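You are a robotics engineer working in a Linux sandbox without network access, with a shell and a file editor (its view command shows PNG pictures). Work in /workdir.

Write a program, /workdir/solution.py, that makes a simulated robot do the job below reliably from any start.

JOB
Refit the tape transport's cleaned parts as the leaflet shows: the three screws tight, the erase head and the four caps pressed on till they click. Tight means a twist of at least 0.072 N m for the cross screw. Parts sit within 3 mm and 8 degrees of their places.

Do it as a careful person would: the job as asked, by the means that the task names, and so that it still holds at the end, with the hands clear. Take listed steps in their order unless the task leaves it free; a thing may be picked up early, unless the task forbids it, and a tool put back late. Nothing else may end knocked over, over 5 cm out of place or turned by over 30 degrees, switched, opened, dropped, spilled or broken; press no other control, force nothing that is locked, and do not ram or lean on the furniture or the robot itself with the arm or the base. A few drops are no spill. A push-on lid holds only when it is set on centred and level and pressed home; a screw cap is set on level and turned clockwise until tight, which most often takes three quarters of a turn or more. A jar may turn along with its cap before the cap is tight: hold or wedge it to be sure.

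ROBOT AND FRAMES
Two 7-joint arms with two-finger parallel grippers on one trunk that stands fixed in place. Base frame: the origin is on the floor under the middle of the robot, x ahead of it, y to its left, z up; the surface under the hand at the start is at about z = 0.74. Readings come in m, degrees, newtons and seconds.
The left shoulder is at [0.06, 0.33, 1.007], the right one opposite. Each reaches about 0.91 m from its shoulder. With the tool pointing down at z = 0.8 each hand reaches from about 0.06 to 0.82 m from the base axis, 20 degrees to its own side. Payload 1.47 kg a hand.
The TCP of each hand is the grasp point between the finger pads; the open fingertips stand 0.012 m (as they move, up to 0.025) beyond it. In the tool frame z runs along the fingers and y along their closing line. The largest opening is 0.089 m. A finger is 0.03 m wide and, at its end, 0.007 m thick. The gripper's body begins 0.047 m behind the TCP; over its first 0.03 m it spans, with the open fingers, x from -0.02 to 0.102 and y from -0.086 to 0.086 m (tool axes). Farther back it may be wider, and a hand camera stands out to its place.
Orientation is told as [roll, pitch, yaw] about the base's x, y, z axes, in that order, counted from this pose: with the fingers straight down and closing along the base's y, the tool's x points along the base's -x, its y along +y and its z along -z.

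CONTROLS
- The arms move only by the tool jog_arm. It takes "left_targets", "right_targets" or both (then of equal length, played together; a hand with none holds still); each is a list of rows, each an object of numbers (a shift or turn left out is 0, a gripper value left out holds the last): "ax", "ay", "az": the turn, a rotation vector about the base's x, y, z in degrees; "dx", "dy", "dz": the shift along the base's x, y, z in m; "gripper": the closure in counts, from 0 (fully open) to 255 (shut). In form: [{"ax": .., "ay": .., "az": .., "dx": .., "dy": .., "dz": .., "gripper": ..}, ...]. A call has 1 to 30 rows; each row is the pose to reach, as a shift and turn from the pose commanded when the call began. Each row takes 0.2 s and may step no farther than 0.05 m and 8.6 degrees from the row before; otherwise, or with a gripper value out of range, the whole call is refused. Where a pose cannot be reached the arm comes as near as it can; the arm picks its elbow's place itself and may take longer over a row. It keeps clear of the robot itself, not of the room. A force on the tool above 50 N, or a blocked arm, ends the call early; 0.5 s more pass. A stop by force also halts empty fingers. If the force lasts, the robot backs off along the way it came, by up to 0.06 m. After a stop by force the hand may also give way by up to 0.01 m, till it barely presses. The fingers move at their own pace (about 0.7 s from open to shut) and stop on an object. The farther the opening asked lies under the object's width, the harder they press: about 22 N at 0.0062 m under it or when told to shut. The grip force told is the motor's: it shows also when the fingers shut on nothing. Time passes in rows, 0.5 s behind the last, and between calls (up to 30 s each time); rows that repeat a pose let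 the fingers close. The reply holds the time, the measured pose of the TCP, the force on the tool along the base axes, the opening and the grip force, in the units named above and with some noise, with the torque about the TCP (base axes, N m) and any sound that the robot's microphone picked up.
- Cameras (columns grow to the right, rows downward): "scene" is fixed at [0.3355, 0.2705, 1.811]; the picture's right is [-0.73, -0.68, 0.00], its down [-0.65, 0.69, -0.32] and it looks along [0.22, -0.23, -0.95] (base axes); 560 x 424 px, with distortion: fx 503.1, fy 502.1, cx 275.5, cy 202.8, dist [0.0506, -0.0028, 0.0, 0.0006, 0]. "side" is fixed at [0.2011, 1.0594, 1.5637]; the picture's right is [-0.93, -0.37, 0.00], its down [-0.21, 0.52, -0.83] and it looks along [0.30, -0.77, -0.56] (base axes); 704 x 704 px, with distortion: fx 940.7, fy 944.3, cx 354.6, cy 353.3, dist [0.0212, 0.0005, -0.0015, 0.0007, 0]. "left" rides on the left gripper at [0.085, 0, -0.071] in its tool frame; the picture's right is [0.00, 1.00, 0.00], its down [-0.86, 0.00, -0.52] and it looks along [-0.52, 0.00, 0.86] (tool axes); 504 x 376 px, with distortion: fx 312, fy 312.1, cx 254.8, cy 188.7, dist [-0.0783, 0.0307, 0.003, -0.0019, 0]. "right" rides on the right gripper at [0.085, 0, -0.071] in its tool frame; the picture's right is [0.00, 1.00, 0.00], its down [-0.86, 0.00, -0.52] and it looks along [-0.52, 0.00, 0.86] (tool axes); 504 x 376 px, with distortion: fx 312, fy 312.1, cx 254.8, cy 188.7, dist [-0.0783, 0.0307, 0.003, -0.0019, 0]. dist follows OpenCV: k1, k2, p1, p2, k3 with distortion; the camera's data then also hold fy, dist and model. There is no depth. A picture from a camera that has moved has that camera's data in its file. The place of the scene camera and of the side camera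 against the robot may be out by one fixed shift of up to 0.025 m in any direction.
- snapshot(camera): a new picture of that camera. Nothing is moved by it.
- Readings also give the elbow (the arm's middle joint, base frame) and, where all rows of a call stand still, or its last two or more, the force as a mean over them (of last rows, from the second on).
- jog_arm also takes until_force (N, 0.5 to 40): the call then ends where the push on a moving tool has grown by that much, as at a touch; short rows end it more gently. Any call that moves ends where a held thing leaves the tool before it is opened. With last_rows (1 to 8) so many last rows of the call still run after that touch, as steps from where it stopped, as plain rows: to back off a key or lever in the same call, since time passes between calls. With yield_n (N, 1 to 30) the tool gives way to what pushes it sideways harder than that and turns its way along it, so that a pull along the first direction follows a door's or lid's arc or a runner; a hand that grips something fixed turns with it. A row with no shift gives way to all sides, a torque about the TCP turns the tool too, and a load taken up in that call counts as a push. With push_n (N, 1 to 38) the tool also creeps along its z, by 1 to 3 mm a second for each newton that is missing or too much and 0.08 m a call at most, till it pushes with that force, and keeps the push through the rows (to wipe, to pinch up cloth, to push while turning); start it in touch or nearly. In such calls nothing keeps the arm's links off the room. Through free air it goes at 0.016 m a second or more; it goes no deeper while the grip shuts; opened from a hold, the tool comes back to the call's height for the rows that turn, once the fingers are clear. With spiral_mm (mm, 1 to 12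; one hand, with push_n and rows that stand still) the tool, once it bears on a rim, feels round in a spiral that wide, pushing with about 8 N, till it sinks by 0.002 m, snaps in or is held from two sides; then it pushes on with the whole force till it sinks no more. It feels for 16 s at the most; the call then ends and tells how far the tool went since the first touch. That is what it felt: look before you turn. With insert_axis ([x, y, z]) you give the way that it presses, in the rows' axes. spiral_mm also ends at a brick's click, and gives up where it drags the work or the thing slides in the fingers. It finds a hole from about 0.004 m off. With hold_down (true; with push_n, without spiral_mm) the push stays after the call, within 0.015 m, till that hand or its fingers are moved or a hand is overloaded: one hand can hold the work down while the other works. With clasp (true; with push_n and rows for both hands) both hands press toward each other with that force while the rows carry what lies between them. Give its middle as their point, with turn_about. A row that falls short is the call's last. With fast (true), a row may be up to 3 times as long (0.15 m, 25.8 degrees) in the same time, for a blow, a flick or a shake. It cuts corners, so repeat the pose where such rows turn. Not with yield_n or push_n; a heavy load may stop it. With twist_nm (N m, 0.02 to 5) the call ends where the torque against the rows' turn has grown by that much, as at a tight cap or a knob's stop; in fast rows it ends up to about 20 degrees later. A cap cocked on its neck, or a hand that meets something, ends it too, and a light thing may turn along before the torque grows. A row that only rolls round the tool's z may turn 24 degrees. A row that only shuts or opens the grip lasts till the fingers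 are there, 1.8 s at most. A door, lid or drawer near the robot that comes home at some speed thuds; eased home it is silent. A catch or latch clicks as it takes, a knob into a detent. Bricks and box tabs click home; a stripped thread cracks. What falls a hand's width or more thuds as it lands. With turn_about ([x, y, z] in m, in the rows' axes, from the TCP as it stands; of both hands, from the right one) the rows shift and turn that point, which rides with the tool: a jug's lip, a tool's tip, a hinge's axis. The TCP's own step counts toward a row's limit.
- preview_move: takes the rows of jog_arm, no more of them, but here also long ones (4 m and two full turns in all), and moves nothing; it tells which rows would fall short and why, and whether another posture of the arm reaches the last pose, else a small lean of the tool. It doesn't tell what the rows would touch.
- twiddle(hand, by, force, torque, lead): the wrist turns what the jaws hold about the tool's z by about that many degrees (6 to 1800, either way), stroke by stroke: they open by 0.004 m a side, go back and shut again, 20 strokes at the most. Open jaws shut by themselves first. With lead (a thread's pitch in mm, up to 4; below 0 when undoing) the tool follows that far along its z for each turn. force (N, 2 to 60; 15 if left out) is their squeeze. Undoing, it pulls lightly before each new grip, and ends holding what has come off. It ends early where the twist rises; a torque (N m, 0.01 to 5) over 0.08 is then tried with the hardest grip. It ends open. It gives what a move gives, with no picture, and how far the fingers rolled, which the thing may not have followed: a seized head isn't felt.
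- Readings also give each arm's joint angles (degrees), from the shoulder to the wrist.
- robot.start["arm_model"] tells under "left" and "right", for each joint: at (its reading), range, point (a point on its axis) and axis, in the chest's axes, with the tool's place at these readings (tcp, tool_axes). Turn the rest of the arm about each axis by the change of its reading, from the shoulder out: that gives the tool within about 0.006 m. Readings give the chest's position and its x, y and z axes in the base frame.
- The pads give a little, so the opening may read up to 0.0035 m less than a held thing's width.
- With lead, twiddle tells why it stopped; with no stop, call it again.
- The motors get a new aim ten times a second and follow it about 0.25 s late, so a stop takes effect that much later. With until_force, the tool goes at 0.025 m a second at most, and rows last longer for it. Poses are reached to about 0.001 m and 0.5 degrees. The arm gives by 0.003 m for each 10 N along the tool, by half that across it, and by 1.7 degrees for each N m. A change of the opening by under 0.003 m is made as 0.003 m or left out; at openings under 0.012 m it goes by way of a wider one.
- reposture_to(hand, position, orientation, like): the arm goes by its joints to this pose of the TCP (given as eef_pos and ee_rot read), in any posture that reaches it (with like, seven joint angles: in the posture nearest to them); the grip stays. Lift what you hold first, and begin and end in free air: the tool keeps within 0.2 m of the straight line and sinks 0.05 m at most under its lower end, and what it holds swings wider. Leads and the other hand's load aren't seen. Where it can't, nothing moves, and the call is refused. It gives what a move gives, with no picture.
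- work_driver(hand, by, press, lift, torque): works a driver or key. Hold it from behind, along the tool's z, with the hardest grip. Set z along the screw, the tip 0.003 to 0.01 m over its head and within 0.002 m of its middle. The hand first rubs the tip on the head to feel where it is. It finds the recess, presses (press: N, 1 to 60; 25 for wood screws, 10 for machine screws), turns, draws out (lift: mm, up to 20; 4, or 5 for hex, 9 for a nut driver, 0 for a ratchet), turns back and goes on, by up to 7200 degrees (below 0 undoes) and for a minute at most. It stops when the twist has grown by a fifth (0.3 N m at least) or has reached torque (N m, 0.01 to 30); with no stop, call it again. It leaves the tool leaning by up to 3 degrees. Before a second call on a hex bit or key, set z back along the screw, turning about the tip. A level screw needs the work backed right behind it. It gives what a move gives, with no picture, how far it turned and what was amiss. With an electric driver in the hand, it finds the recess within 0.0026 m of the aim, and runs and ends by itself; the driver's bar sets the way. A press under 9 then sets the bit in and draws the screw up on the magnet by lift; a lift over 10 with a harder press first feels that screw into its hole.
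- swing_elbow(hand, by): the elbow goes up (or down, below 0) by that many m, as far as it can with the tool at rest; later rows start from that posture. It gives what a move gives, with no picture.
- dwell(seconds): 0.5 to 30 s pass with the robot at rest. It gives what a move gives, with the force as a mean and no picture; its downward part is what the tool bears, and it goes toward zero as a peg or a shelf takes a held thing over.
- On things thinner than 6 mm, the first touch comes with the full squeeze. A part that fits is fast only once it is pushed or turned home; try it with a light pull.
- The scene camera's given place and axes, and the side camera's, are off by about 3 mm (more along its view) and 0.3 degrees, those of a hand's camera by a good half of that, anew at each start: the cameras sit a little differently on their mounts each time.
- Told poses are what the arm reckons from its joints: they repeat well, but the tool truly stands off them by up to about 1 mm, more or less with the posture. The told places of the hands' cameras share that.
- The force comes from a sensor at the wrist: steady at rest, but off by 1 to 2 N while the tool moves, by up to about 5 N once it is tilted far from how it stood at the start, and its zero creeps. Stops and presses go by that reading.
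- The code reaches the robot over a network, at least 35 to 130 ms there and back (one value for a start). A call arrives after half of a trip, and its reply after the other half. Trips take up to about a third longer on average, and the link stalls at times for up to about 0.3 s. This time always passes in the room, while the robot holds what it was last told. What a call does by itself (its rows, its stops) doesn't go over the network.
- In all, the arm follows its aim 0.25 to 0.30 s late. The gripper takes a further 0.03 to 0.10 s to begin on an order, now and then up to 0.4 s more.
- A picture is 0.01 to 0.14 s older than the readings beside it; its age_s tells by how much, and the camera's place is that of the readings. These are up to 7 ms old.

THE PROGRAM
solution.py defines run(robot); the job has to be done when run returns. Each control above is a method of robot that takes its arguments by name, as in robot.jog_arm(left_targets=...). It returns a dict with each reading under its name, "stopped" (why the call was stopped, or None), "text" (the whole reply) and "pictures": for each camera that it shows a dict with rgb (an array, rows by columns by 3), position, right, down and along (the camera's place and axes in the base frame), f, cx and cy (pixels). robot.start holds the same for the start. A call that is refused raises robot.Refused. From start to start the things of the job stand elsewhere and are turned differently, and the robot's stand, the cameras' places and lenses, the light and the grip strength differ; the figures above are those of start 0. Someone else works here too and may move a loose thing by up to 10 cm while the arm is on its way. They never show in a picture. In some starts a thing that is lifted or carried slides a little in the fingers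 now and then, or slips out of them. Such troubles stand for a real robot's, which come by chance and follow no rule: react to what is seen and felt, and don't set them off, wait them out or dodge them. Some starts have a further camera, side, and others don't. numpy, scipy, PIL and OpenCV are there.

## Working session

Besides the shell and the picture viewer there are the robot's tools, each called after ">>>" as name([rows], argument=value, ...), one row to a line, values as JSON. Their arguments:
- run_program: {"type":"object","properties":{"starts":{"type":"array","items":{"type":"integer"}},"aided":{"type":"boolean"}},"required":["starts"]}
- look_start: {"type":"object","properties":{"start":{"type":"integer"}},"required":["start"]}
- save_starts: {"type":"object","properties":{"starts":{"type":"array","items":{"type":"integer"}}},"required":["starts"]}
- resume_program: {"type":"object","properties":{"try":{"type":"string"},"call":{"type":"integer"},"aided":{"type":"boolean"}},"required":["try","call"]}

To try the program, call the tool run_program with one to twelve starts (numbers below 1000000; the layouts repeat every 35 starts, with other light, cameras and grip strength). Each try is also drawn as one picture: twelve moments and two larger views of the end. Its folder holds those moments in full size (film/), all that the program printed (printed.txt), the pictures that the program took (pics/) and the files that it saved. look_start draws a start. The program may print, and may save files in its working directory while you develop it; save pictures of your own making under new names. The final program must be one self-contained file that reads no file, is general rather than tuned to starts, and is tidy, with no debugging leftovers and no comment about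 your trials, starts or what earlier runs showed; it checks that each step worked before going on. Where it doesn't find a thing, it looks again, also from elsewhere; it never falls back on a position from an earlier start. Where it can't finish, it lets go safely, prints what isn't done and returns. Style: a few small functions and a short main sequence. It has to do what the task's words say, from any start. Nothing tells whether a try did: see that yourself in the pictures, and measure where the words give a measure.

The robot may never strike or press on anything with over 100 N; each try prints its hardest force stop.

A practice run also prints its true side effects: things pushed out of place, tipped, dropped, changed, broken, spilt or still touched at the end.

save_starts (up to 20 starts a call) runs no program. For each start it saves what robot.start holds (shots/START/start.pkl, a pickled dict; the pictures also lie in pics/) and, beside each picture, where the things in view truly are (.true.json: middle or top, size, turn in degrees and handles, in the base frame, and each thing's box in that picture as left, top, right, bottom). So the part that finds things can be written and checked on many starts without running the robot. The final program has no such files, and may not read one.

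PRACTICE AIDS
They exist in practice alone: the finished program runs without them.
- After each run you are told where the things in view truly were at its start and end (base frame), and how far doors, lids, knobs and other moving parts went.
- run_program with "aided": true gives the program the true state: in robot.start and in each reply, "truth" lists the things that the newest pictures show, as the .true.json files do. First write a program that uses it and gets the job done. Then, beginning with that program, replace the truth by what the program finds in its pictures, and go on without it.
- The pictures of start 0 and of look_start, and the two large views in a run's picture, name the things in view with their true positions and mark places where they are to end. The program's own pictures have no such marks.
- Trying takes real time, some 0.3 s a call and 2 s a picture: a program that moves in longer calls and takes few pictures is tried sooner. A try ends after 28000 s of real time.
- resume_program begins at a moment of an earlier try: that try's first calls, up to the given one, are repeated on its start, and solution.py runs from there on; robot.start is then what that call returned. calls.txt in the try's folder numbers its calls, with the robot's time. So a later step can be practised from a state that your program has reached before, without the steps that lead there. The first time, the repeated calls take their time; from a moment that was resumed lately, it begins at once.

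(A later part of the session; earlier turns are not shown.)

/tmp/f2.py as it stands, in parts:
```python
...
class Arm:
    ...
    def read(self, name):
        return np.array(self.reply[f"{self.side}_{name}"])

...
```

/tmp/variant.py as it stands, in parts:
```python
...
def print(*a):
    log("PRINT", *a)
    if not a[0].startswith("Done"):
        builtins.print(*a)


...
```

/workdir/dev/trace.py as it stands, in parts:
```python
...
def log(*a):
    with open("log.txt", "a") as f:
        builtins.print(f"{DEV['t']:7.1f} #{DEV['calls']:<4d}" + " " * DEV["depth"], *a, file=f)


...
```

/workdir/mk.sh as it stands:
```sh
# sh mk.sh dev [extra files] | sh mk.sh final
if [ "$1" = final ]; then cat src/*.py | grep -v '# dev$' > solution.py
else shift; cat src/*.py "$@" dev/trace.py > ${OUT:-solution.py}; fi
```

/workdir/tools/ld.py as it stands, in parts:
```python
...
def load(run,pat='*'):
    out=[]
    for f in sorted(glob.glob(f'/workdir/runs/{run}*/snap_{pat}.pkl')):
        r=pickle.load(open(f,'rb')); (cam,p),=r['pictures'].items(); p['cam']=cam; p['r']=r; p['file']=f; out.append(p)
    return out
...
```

>>> run_program(starts=[2,25,20,26,7,61,55])

```text
start 2: the program ran to its end; ended at 640 s after 371 calls; force stops 0; side effects: none; picture: runs/032_start2/film.png
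truly, at the start (base frame, m): tape transport chassis middle [0.663, -0.16, 0.781], turned -90.0 degrees; thrust washer middle [0.613, 0.03, 0.756], turned -90.0 degrees; supply reel table middle [0.706, 0.053, 0.759], turned -96.0 degrees; thrust washer middle [0.613, 0.09, 0.756], turned -90.0 degrees; take-up reel table middle [0.689, 0.146, 0.759], turned 87.0 degrees; idler wheel middle [0.694, 0.326, 0.746], turned 53.0 degrees; pinch roller middle [0.584, -0.01, 0.758], turned 66.0 degrees; guide roller middle [0.463, -0.138, 0.751], turned 108.0 degrees; guide roller middle [0.536, 0.029, 0.759], turned 171.0 degrees; guide roller middle [0.498, 0.194, 0.759], turned -166.0 degrees; head drum middle [0.703, 0.22, 0.754], turned -90.0 degrees; audio head middle [0.683, -0.318, 0.764], turned -15.0 degrees; retaining cap middle [0.669, -0.468, 0.753], turned -152.0 degrees; retaining cap middle [0.782, -0.473, 0.745], turned 115.0 degrees; retaining cap middle [0.664, -0.608, 0.745], turned -161.0 degrees; retaining cap middle [0.595, -0.337, 0.753], turned 107.0 degrees
truly, at the end (base frame, m): tape transport chassis middle [0.663, -0.16, 0.781], turned -90.0 degrees; thrust washer middle [0.613, 0.03, 0.756], turned -90.0 degrees; supply reel table middle [0.706, 0.053, 0.759], turned -96.0 degrees; thrust washer middle [0.613, 0.09, 0.756], turned -90.0 degrees; take-up reel table middle [0.689, 0.146, 0.759], turned 87.0 degrees; idler wheel middle [0.694, 0.326, 0.746], turned 53.0 degrees; pinch roller middle [0.584, -0.01, 0.758], turned 66.0 degrees; guide roller middle [0.463, -0.138, 0.751], turned 108.0 degrees; guide roller middle [0.536, 0.029, 0.759], turned 171.0 degrees; guide roller middle [0.498, 0.194, 0.759], turned -166.0 degrees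; head drum middle [0.705, -0.139, 0.802], turned -90.0 degrees; audio head middle [0.683, -0.318, 0.764], turned -15.0 degrees; retaining cap middle [0.669, -0.468, 0.753], turned -152.0 degrees; retaining cap middle [0.782, -0.473, 0.745], turned 115.0 degrees; retaining cap middle [0.664, -0.608, 0.745], turned -161.0 degrees; retaining cap middle [0.595, -0.337, 0.753], turned 107.0 degrees
time up

start 25: the program ran to its end; ended at 662 s after 379 calls; force stops 0; side effects: none; picture: runs/032_start25/film.png
truly, at the start (base frame, m): tape transport chassis middle [0.604, -0.012, 0.781], turned 31.0 degrees; thrust washer middle [0.663, 0.18, 0.756], turned -90.0 degrees; supply reel table middle [0.742, 0.194, 0.759], turned -141.0 degrees; thrust washer middle [0.663, 0.24, 0.756], turned -90.0 degrees; take-up reel table middle [0.77, 0.28, 0.759], turned 24.0 degrees; idler wheel middle [0.697, 0.464, 0.746], turned 126.0 degrees; pinch roller middle [0.654, 0.328, 0.758], turned -70.0 degrees; guide roller middle [0.4, 0.104, 0.751], turned 61.0 degrees; guide roller middle [0.576, 0.433, 0.747], turned 10.0 degrees; guide roller middle [0.508, 0.201, 0.751], turned 71.0 degrees; head drum middle [0.735, 0.375, 0.754], turned 114.0 degrees; audio head middle [0.785, -0.176, 0.764], turned 99.0 degrees; retaining cap middle [0.702, -0.264, 0.753], turned -75.0 degrees; retaining cap middle [0.829, -0.066, 0.745], turned 79.0 degrees; retaining cap middle [0.825, -0.445, 0.745], turned -152.0 degrees; retaining cap middle [0.788, -0.311, 0.753], turned -156.0 degrees
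truly, at the end (base frame, m): tape transport chassis middle [0.604, -0.012, 0.781], turned 31.0 degrees; thrust washer middle [0.663, 0.18, 0.756], turned -90.0 degrees; supply reel table middle [0.742, 0.194, 0.759], turned -141.0 degrees; thrust washer middle [0.663, 0.24, 0.756], turned -90.0 degrees; take-up reel table middle [0.77, 0.28, 0.759], turned 24.0 degrees; idler wheel middle [0.697, 0.464, 0.746], turned 126.0 degrees; pinch roller middle [0.654, 0.328, 0.758], turned -70.0 degrees; guide roller middle [0.4, 0.104, 0.751], turned 61.0 degrees; guide roller middle [0.576, 0.433, 0.747], turned 10.0 degrees; guide roller middle [0.506, 0.203, 0.751], turned 72.0 degrees; head drum middle [0.566, 0.014, 0.802], turned 31.0 degrees; audio head middle [0.785, -0.176, 0.764], turned 99.0 degrees; retaining cap middle [0.702, -0.264, 0.753], turned -75.0 degrees; retaining cap middle [0.829, -0.066, 0.745], turned 79.0 degrees; retaining cap middle [0.825, -0.445, 0.745], turned -152.0 degrees; retaining cap middle [0.788, -0.311, 0.753], turned -156.0 degrees

start 20: the program ran to its end; ended at 589 s after 306 calls; force stops 0; side effects: none; picture: runs/032_start20/film.png
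truly, at the start (base frame, m): tape transport chassis middle [0.713, 0.04, 0.781], turned -90.0 degrees; thrust washer middle [0.663, 0.23, 0.756], turned -90.0 degrees; supply reel table middle [0.728, 0.241, 0.759], turned 66.0 degrees; thrust washer middle [0.663, 0.29, 0.756], turned -90.0 degrees; take-up reel table middle [0.779, 0.426, 0.759], turned 42.0 degrees; idler wheel middle [0.782, 0.329, 0.754], turned 49.0 degrees; pinch roller middle [0.625, 0.389, 0.758], turned -78.0 degrees; guide roller middle [0.475, 0.157, 0.751], turned -169.0 degrees; guide roller middle [0.536, -0.004, 0.759], turned -93.0 degrees; guide roller middle [0.513, 0.373, 0.751], turned 175.0 degrees; head drum middle [0.611, 0.523, 0.746], turned 52.0 degrees; audio head middle [0.649, -0.287, 0.764], turned -170.0 degrees; retaining cap middle [0.719, -0.263, 0.753], turned -169.0 degrees; retaining cap middle [0.644, -0.359, 0.753], turned -139.0 degrees; retaining cap middle [0.708, -0.208, 0.753], turned 17.0 degrees; retaining cap middle [0.682, -0.243, 0.753], turned -154.0 degrees
truly, at the end (base frame, m): tape transport chassis middle [0.711, 0.046, 0.781], turned -85.0 degrees; thrust washer middle [0.662, 0.23, 0.756], turned -90.0 degrees; supply reel table middle [0.727, 0.241, 0.759], turned 66.0 degrees; thrust washer middle [0.662, 0.29, 0.756], turned -90.0 degrees; take-up reel table middle [0.778, 0.426, 0.759], turned 42.0 degrees; idler wheel middle [0.781, 0.329, 0.754], turned 49.0 degrees; pinch roller middle [0.624, 0.389, 0.758], turned -77.0 degrees; guide roller middle [0.475, 0.157, 0.751], turned -169.0 degrees; guide roller middle [0.49, 0.21, 0.751], turned -77.0 degrees; guide roller middle [0.513, 0.373, 0.751], turned 175.0 degrees;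 head drum middle [0.751, 0.069, 0.802], turned -85.0 degrees; audio head middle [0.649, -0.287, 0.764], turned -170.0 degrees; retaining cap middle [0.719, -0.263, 0.753], turned -169.0 degrees; retaining cap middle [0.644, -0.359, 0.753], turned -139.0 degrees; retaining cap middle [0.708, -0.208, 0.753], turned 17.0 degrees; retaining cap middle [0.682, -0.243, 0.753], turned -154.0 degrees

start 26: the program ran to its end; ended at 790 s after 430 calls; force stops 0; side effects: none; picture: runs/032_start26/film.png
truly, at the start (base frame, m): tape transport chassis middle [0.644, -0.064, 0.781], turned 95.0 degrees; thrust washer middle [0.613, 0.13, 0.756], turned -90.0 degrees; supply reel table middle [0.718, 0.152, 0.759], turned -121.0 degrees; thrust washer middle [0.613, 0.19, 0.756], turned -90.0 degrees; take-up reel table middle [0.713, 0.233, 0.759], turned 1.0 degrees; idler wheel middle [0.699, 0.427, 0.746], turned 99.0 degrees; pinch roller middle [0.561, 0.088, 0.758], turned 76.0 degrees; guide roller middle [0.464, -0.205, 0.751], turned 114.0 degrees; guide roller middle [0.498, -0.026, 0.759], turned -125.0 degrees; guide roller middle [0.411, 0.143, 0.751], turned -146.0 degrees; head drum middle [0.609, 0.298, 0.754], turned -115.0 degrees; audio head middle [0.593, -0.49, 0.764], turned -66.0 degrees; retaining cap middle [0.79, -0.058, 0.745], turned 48.0 degrees; retaining cap middle [0.769, -0.234, 0.747], turned -82.0 degrees; retaining cap middle [0.66, -0.303, 0.753], turned -69.0 degrees; retaining cap middle [0.793, -0.41, 0.745], turned 83.0 degrees
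truly, at the end (base frame, m): tape transport chassis middle [0.644, -0.064, 0.781], turned 95.0 degrees; thrust washer middle [0.696, -0.117, 0.783], turned -72.0 degrees; supply reel table middle [0.696, -0.117, 0.795], turned 174.0 degrees; thrust washer middle [0.613, 0.19, 0.756], turned -90.0 degrees; take-up reel table middle [0.713, 0.233, 0.759], turned 1.0 degrees; idler wheel middle [0.691, -0.06, 0.788], turned -115.0 degrees; pinch roller middle [0.624, 0.034, 0.792], turned 90.0 degrees; guide roller middle [0.464, -0.205, 0.751], turned 114.0 degrees; guide roller middle [0.498, -0.026, 0.759], turned -125.0 degrees; guide roller middle [0.411, 0.143, 0.751], turned -146.0 degrees; head drum middle [0.609, 0.298, 0.754], turned -115.0 degrees; audio head middle [0.593, -0.49, 0.764], turned -66.0 degrees; retaining cap middle [0.877, -0.088, 0.746], turned 48.0 degrees; retaining cap middle [0.691, -0.06, 0.8], turned -54.0 degrees; retaining cap middle [0.696, -0.117, 0.812], turned -49.0 degrees; retaining cap middle [0.624, 0.034, 0.808], turned 63.0 degrees

start 7: the program ran to its end; ended at 615 s after 332 calls; force stops 0; side effects: none; picture: runs/032_start7/film.png
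truly, at the start (base frame, m): tape transport chassis middle [0.663, -0.16, 0.781], turned -90.0 degrees; thrust washer middle [0.613, 0.03, 0.756], turned -90.0 degrees; supply reel table middle [0.703, 0.03, 0.759], turned -90.0 degrees; thrust washer middle [0.613, 0.09, 0.756], turned -90.0 degrees; take-up reel table middle [0.684, 0.098, 0.759], turned 87.0 degrees; idler wheel middle [0.703, 0.287, 0.746], turned 171.0 degrees; pinch roller middle [0.57, -0.009, 0.758], turned 64.0 degrees; guide roller middle [0.5, -0.142, 0.759], turned -14.0 degrees; guide roller middle [0.471, 0.052, 0.747], turned -103.0 degrees; guide roller middle [0.485, -0.019, 0.759], turned 33.0 degrees; head drum middle [0.585, 0.259, 0.754], turned 136.0 degrees; audio head middle [0.673, -0.34, 0.764], turned 33.0 degrees; retaining cap middle [0.59, -0.534, 0.753], turned -14.0 degrees; retaining cap middle [0.707, -0.397, 0.753], turned -159.0 degrees; retaining cap middle [0.575, -0.319, 0.753], turned -9.0 degrees; retaining cap middle [0.697, -0.603, 0.747], turned -1.0 degrees
truly, at the end (base frame, m): tape transport chassis middle [0.663, -0.16, 0.781], turned -90.0 degrees; thrust washer middle [0.616, -0.101, 0.783], turned -74.0 degrees; supply reel table middle [0.616, -0.101, 0.795], turned -105.0 degrees; thrust washer middle [0.613, 0.09, 0.756], turned -90.0 degrees; take-up reel table middle [0.684, 0.098, 0.759], turned 87.0 degrees; idler wheel middle [0.616, -0.16, 0.788], turned 81.0 degrees; pinch roller middle [0.675, -0.259, 0.792], turned 99.0 degrees; guide roller middle [0.5, -0.142, 0.759], turned -14.0 degrees; guide roller middle [0.471, 0.052, 0.747], turned -103.0 degrees; guide roller middle [0.485, -0.019, 0.759], turned 33.0 degrees; head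 drum middle [0.585, 0.259, 0.754], turned 136.0 degrees; audio head middle [0.673, -0.34, 0.764], turned 33.0 degrees; retaining cap middle [0.616, -0.102, 0.812], turned 20.0 degrees; retaining cap middle [0.616, -0.16, 0.8], turned -52.0 degrees; retaining cap middle [0.575, -0.319, 0.753], turned -9.0 degrees; retaining cap middle [0.675, -0.259, 0.808], turned -86.0 degrees

start 61: the program ran to its end; ended at 704 s after 389 calls; force stops 0; side effects: mech driver is still touched; picture: runs/032_start61/film.png
truly, at the start (base frame, m): tape transport chassis middle [0.644, -0.064, 0.781], turned 95.0 degrees; thrust washer middle [0.613, 0.13, 0.756], turned -90.0 degrees; supply reel table middle [0.718, 0.152, 0.759], turned -121.0 degrees; thrust washer middle [0.613, 0.19, 0.756], turned -90.0 degrees; take-up reel table middle [0.713, 0.233, 0.759], turned 1.0 degrees; idler wheel middle [0.699, 0.427, 0.746], turned 99.0 degrees; pinch roller middle [0.561, 0.088, 0.758], turned 76.0 degrees; guide roller middle [0.464, -0.205, 0.751], turned 114.0 degrees; guide roller middle [0.498, -0.026, 0.759], turned -125.0 degrees; guide roller middle [0.411, 0.143, 0.751], turned -146.0 degrees; head drum middle [0.609, 0.298, 0.754], turned -115.0 degrees; audio head middle [0.593, -0.49, 0.764], turned -66.0 degrees; retaining cap middle [0.79, -0.058, 0.745], turned 48.0 degrees; retaining cap middle [0.769, -0.234, 0.747], turned -82.0 degrees; retaining cap middle [0.66, -0.303, 0.753], turned -69.0 degrees; retaining cap middle [0.793, -0.41, 0.745], turned 83.0 degrees
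truly, at the end (base frame, m): tape transport chassis middle [0.644, -0.064, 0.781], turned 95.0 degrees; thrust washer middle [0.613, 0.13, 0.756], turned -90.0 degrees; supply reel table middle [0.718, 0.152, 0.759], turned -121.0 degrees; thrust washer middle [0.613, 0.19, 0.756], turned -90.0 degrees; take-up reel table middle [0.713, 0.233, 0.759], turned 1.0 degrees; idler wheel middle [0.699, 0.427, 0.746], turned 99.0 degrees; pinch roller middle [0.561, 0.088, 0.758], turned 76.0 degrees; guide roller middle [0.464, -0.205, 0.751], turned 114.0 degrees; guide roller middle [0.498, -0.026, 0.759], turned -125.0 degrees; guide roller middle [0.411, 0.143, 0.751], turned -146.0 degrees; head drum middle [0.604, -0.088, 0.802], turned 95.0 degrees; audio head middle [0.582, -0.021, 0.802], turned 95.0 degrees; retaining cap middle [0.79, -0.058, 0.745], turned 48.0 degrees; retaining cap middle [0.769, -0.234, 0.747], turned -82.0 degrees; retaining cap middle [0.66, -0.303, 0.753], turned -69.0 degrees; retaining cap middle [0.793, -0.41, 0.745], turned 83.0 degrees
time up

start 55: the program ran to its end; ended at 790 s after 445 calls; force stops 0; side effects: none; picture: runs/032_start55/film.png
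truly, at the start (base frame, m): tape transport chassis middle [0.713, 0.04, 0.781], turned -90.0 degrees; thrust washer middle [0.663, 0.23, 0.756], turned -90.0 degrees; supply reel table middle [0.728, 0.241, 0.759], turned 66.0 degrees; thrust washer middle [0.663, 0.29, 0.756], turned -90.0 degrees; take-up reel table middle [0.779, 0.426, 0.759], turned 42.0 degrees; idler wheel middle [0.782, 0.329, 0.754], turned 49.0 degrees; pinch roller middle [0.625, 0.389, 0.758], turned -78.0 degrees; guide roller middle [0.475, 0.157, 0.751], turned -169.0 degrees; guide roller middle [0.536, -0.004, 0.759], turned -93.0 degrees; guide roller middle [0.513, 0.373, 0.751], turned 175.0 degrees; head drum middle [0.611, 0.523, 0.746], turned 52.0 degrees; audio head middle [0.649, -0.287, 0.764], turned -170.0 degrees; retaining cap middle [0.719, -0.263, 0.753], turned -169.0 degrees; retaining cap middle [0.644, -0.359, 0.753], turned -139.0 degrees; retaining cap middle [0.708, -0.208, 0.753], turned 17.0 degrees; retaining cap middle [0.682, -0.243, 0.753], turned -154.0 degrees
truly, at the end (base frame, m): tape transport chassis middle [0.597, -0.012, 0.781], turned -83.0 degrees; thrust washer middle [0.66, 0.229, 0.756], turned -90.0 degrees; supply reel table middle [0.725, 0.24, 0.759], turned 66.0 degrees; thrust washer middle [0.66, 0.289, 0.756], turned -90.0 degrees; take-up reel table middle [0.776, 0.425, 0.759], turned 42.0 degrees; idler wheel middle [0.779, 0.328, 0.754], turned 49.0 degrees; pinch roller middle [0.622, 0.388, 0.758], turned -77.0 degrees; guide roller middle [0.475, 0.157, 0.751], turned -169.0 degrees; guide roller middle [0.491, 0.21, 0.751], turned -72.0 degrees; guide roller middle [0.513, 0.373, 0.751], turned 175.0 degrees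; head drum middle [0.636, 0.013, 0.802], turned -83.0 degrees; audio head middle [0.661, -0.052, 0.802], turned -83.0 degrees; retaining cap middle [0.717, -0.264, 0.753], turned -169.0 degrees; retaining cap middle [0.642, -0.36, 0.753], turned -139.0 degrees; retaining cap middle [0.706, -0.209, 0.753], turned 17.0 degrees; retaining cap middle [0.68, -0.244, 0.753], turned -154.0 degrees
time up
```

```bash
cd /workdir && sh mk.sh final; for s in 2 25 20 26 7 61 55; do echo "== $s"; grep "PRINT\|!!\|CRASH\|survey . 1" runs/032_start$s/log.txt | sed 's/ PRINT Done://; s/#[0-9]* *//; s/  */ /g' | cut -c1-100 | tr '\n' ';'; echo; done; for s in 2 25 61; do python - $s <<'E'
import sys,re
L=open(f'/workdir/runs/032_start{sys.argv[1]}/log.txt').read().split('\n'); out=''
for i,l in enumerate(L):
    if ' tighten ' in l: out+='\n'+l.split()[0]+' '+l.split()[4]+': '
    elif re.search(r' touch \[',l): out+='t%.1f'%float(re.findall(r'-?\d+\.\d*',l.split('touch')[1])[2])
    elif re.search(r' end \[',l):
        v=re.findall(r'-?\d+\.\d*',l.split(' end')[1]); out+='>%.1f/%d%s '%(float(v[2]),float(v[3]),'T'*('torque' in L[i-1]))
    elif ' work R' in l or ' work L' in l: out+='WORK '
    elif 'gauge' in l: out+='g '
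    elif 'stow_driver' in l: out+=' stow '+l.split()[0]
print(sys.argv[1],out.strip())
E
done; grep -c "heard: click\|heard: snap" runs/032_start26/log.txt runs/032_start7/log.txt; grep "==\|Stopped\|COLL\|UNREACH\|Error" /tmp/mA.txt | cut -c1-200 | head -20; grep "inspect . retaining\|lay_down\|pick <ret" runs/032_start26/log.txt | cut -c1-130
```

```text
== 2
 151.6 head drum.; 241.9 left drum screw.; 592.5 tightening the screws.; 592.5 survey . 1; 639.9 doubt.; 639.9 PRINT time up;
== 25
 128.4 head drum.; 224.1 !! Trouble the fingers met something beside the screw ; 291.5 left drum screw.; 585.2 tightening the screws.; 585.2 survey . 1; 627.2 doubt.;
== 20
 215.7 bringing the chassis into reach.; 295.5 head drum.; 368.6 putting the chassis back.; 368.6 survey . 1; 441.0 doubt.; 578.8 erase head.;
== 26
 144.2 supply washer.; 199.8 supply reel.; 245.6 supply cap.; 300.6 idler wheel.; 343.5 !! Trouble the fingers did not find the retaining cap ; 449.0 idler cap.; 493.2 pinch roller.; 624.6 pinch cap.; 716.4 !! Trouble the right arm stopped: it fell short ; 784.3 erase head.;
== 7
 138.4 supply washer.; 190.5 supply reel.; 237.0 supply cap.; 293.5 idler wheel.; 345.6 idler cap.; 394.1 pinch roller.; 488.0 pinch cap.; 604.7 erase head.;
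== 61
 60.8 bringing the chassis into reach.; 139.2 head drum.; 193.0 audio head.; 287.6 audio head's screw.; 376.2 left drum screw.; 474.2 right drum screw.; 704.2 PRINT time up;
== 55
 215.1 bringing the chassis into reach.; 298.2 head drum.; 343.1 audio head.; 428.0 audio head's screw.; 516.7 left drum screw.; 615.2 right drum screw.; 701.1 !! Trouble the right arm stopped: stopped in row 9 (right hand): the held thing left the tool; 701.1 survey . 1; 789.5 PRINT time up;
2 314.9 left: g t-1.9>-3.6/244 t-2.6>-4.1/244 t-3.0>-4.7/244 t-3.5>-5.2/244 t-4.2>-5.7/244 t-4.4>-5.9/244 t-5.0>-6.8/244 t-5.4>-6.9/227T  stow 575.9
25 338.0 left: g t1.6>-2.7/244 t0.9>-3.6/244 t-1.4>-4.2/244 t-0.8>-5.1/244 t-1.8>-6.1/244 t-2.9>-7.0/244 t-3.5>-7.6/243 t-4.5>-8.2/238T  stow 573.1
61 552.9 audio: g t-2.0>-3.8/243 t-2.5>-4.1/244 t-2.9>-4.5/243 t-3.4>-5.1/244 t-3.8>-5.5/244
runs/032_start26/log.txt:4
runs/032_start7/log.txt:4
== layout 2
== layout 2: t=1372 calls 915 pics 154 cpu 271 seated 19 of 19; tight [1350, 1350, 1350] driver off 2 chassis off [0. 0.]
== layout 20
Stopped, as the chassis does not slide. Not done: putting the chassis back.
== layout 20: t=2092 calls 1606 pics 323 cpu 622 seated 19 of 19; tight [1350, 1350, 1350] driver off 2 chassis off [-125.  -40.]
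== layout 30
== layout 30: t=1378 calls 928 pics 156 cpu 280 seated 19 of 19; tight [1350, 1350, 1350] driver off 2 chassis off [0. 0.]
  199.8 #112    inspect . retaining cap [660.1, -302.2, 753.4]
  213.2 #121   pick <retaining cap [660.1, -302.6, 747.8, 0.0, -0.0, -179.4] [0.4, 2.29, 1.0]> R [660.1, -302.6, 775.2, 180.0, 0.0
  300.6 #172    inspect . retaining cap [789.7, -58.3, 745.5]
  318.3 #182   pick <retaining cap [789.7, -58.0, 751.0, -180.0, -0.0, -149.4] [0.48, 2.52, 1.0]> R [786.5, -57.2, 770.0, 180.0, -
  346.3 #190    inspect . retaining cap [789.7, -58.0, 745.5]
  352.4 #196    inspect . retaining cap [769.1, -233.6, 748.4]
  359.8 #202   pick <retaining cap [763.5, -234.8, 746.8, -0.0, -90.0, -172.9] [0.47, 2.66, 1.0]> R [782.0, -232.5, 769.3, 180.0, 
  380.7 #208   lay_down R [522.7, -194.7, 754.8, -60.0, -90.0, 0.0]
  393.4 #215   inspect . retaining cap [520.0, -190.0, 754.8]
  399.7 #221   pick <retaining cap [521.8, -194.5, 754.7, 0.0, -90.0, -60.9] [0.41, 2.98, 1.0]> R [509.9, -173.2, 773.9, -180.0, -
  493.2 #274    inspect . retaining cap [792.7, -409.1, 745.5]
  502.9 #281   pick <retaining cap [792.6, -409.5, 750.7, 180.0, -0.0, -131.5] [0.44, 2.33, 1.0]> R [788.8, -397.9, 766.7, 180.0, 
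  533.6 #290   lay_down R [665.1, -410.0, 758.2, 180.0, 67.5, -0.0]
  545.1 #296   inspect . retaining cap [660.0, -410.0, 756.2]
  550.7 #302   pick <retaining cap [669.1, -409.5, 754.8, 0.0, -90.0, 0.3] [0.43, 1.97, 1.0]> R [662.2, -409.5, 775.7, -180.0, 0.0
  567.9 #308   lay_down R [442.7, 4.7, 746.9, 120.0, 90.0, 0.0]
  580.0 #315   inspect . retaining cap [440.0, 0.0, 746.9]
  587.0 #321   pick <retaining cap [443.3, 3.8, 746.7, 0.0, -90.0, 60.4] [0.48, 2.55, 1.0]> L [431.2, -17.3, 765.9, -180.0, -67.5,
  660.3 #355   lay_down R [454.3, -8.3, 746.8, 90.0, 0.0, -120.0]
  718.0 #388    lay_down R [620.0, -230.0, 746.9, 0.0, 0.0, 0.0]
```

```bash
cd /workdir && awk '$1>680' runs/032_start55/log.txt | grep -v "swin" | cut -c1-215 | tail -n 26; python - <<'E'
import pickle,glob,numpy as np,cv2
fs=sorted(glob.glob('/workdir/runs/032_start55/snap_*.pkl'))[-14:]
ims=[]
for f in fs:
    d=pickle.load(open(f,'rb')); im=cv2.resize(d['pictures'][d['side']]['rgb'],None,fx=.6,fy=.6).copy(); cv2.putText(im,f"{f[-9:-4]} {d['t']}",(3,14),0,.5,(255,255,0),1); ims.append(im)
ims.append(ims[0]*0)
cv2.imwrite('/workdir/v/a.png',np.vstack([np.hstack(ims[i:i+5]) for i in (0,5,10)])[...,::-1])
E
ls runs/032_start55/film | tail -n 3
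```

```text
  685.8 #387     . R jog_ 16 {'until_force': 5} [479.5, -22.9, 983.5] F[0.0, 0.4, 0.0] T[-0.04, -0.02, -0.01] w50.2/0.1 
  687.2 #388     . R jog_ 2 {} [479.5, -22.8, 983.6] F[-0.3, 0.3, 1.7] T[0.09, 0.01, 0.09] w30.0/25.6 
  688.4 #389     . L jog_ 2 {} [480.2, 30.1, 969.8] F[0.3, -0.5, 0.3] T[0.08, 0.04, -0.04] w50.5/0.1 
  696.1 #393   tighten R audio head's screw
  696.1 #393    gauge R
  696.1 #393     aim_driver R [22.0, 28.0, 30.0]
  701.1 #396      . R jog_ 9 {} [577.8, -27.9, 997.5] F[0.1, 0.5, 0.1] T[-0.09, 0.01, -0.01] w0.0/19.6 stopped in row 9 (right hand): the held thing left the tool; the commanded pose is now the measured one
  701.1 #396      !! Trouble the right arm stopped: stopped in row 9 (right hand): the held thing left the tool; the commanded pose is now the measured one 
  701.1 #396   fetch_driver . [170.0, 0.0, 15.0, 0.0, -90.0, 0.0]
  701.1 #396    locate . screwdriver
  701.1 #396     survey . 1
  747.6 #435      stock v 66 chassis [596.7, -11.8, 779.7, 0.0, -0.1, -82.6] missing [] cpu 26
  747.6 #435      -> None cpu 27
  747.6 #435     inspect . screwdriver [595.4, -50.0, 792.8]
  781.8 #440      . L jog_ 2 {} [567.4, -89.7, 838.5] F[0.3, -0.3, 0.2] T[0.04, 0.04, 0.02] w88.4/0.1 
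  783.0 #442      -> <screwdriver [589.9, 51.5, 787.4, 0.0, 86.9, -87.2] [0.47, 2.09, 1.0]> 
  783.0 #442     -> <screwdriver [589.9, 51.5, 787.4, 0.0, 86.9, -87.2] [0.47, 2.09, 1.0]> cpu 29
  783.0 #442    pick <screwdriver [589.9, 51.5, 787.4, 0.0, 86.9, -87.2] [0.47, 2.09, 1.0]> R [598.0, -117.3, 811.6, 180.0, 3.1, 92.8] <screwdriver [170.0, 0.0, 15.0, 0.0, -90.0, 0.0] []> 0.0315 0.046
  789.5 #445  PRINT time up
  789.5 #445  end; real 1914 cpu 171
09_496s.png
10_646s.png
11_790s.png
```

View /workdir/v/a.png

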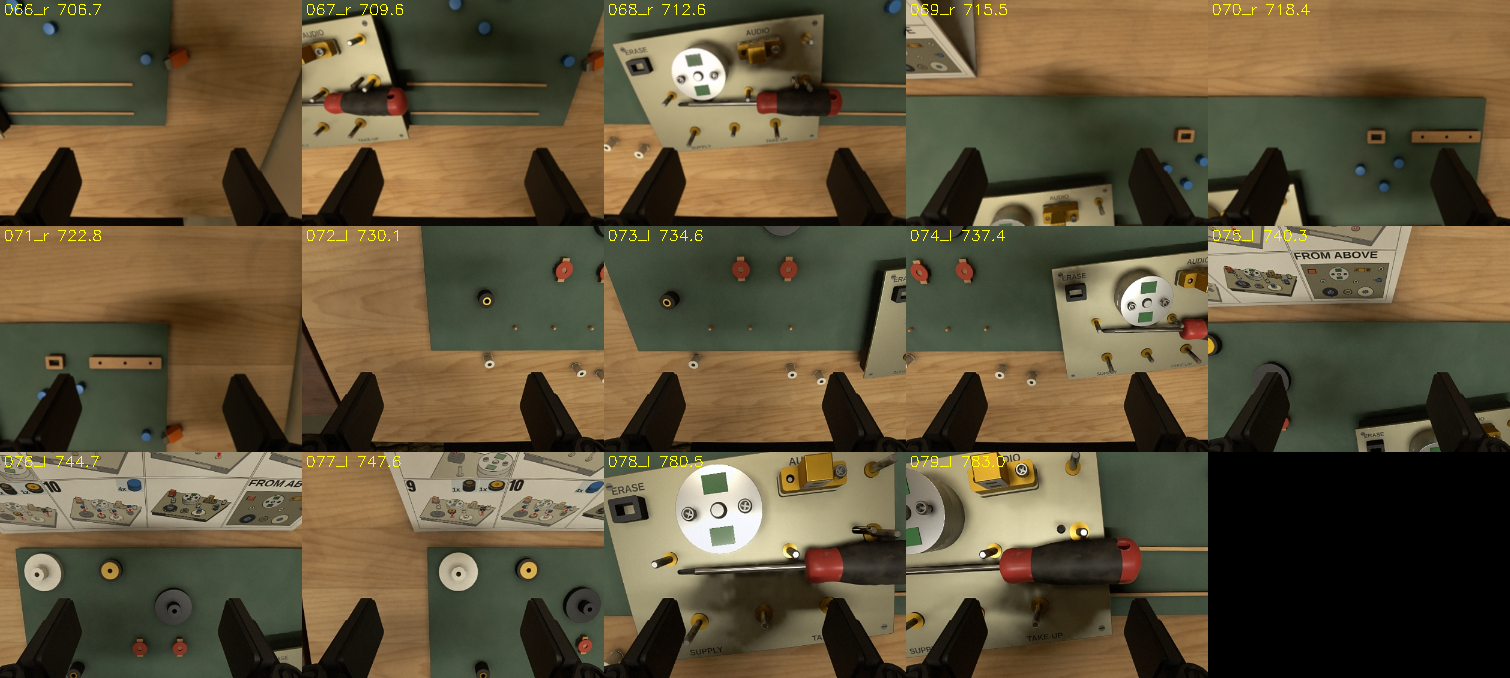

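```bash
cd /workdir && sh mk.sh final && cmp solution.py /tmp/f2.py && echo "identical to the build that ran in the mock"; python - <<'E'
import ast,builtins,re,symtable
src=open('solution.py').read(); tree=ast.parse(src); G={}; exec(compile(src,'solution.py','exec'),G)
def walk(t):
    for s in t.get_symbols():
        if s.is_global() and s.is_referenced() and s.get_name() not in G and not hasattr(builtins,s.get_name()): print('undefined',t.get_name(),s.get_name())
    for c in t.get_children(): walk(c)
walk(symtable.symtable(src,'solution.py','exec'))
print('unused:',[n for n in G if n[0]!='_' and n!='run' and len(re.findall(r'\b'+n+r'\b',src))<2])
print(len(src.split('\n')),'lines; run' , callable(G['run']))
E
grep -nE "# dev|\blog\(\"|open\(|pickle|truth|TimeUp|signal|\.note" solution.py; grep -n "  # " solution.py | cut -c1-170
```

```text
identical to the build that ran in the mock
undefined top side
undefined top x
undefined top depth
undefined top yaw
undefined top width
undefined top height
undefined top name
undefined top place
undefined top base
unused: []
1856 lines; run True
1552:SIGHTING_BIAS = 0.0013  # The tip looks this much farther from the camera than it is.
1756:    cost += lengths / 0.05 * (np.maximum(levers - 0.02, 0) / 0.002) ** 2  # Pushed off its middle, it would swing round.
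1815:MISHAPS = Trouble, ValueError, LookupError  # The last two come from searches that find nothing.
```

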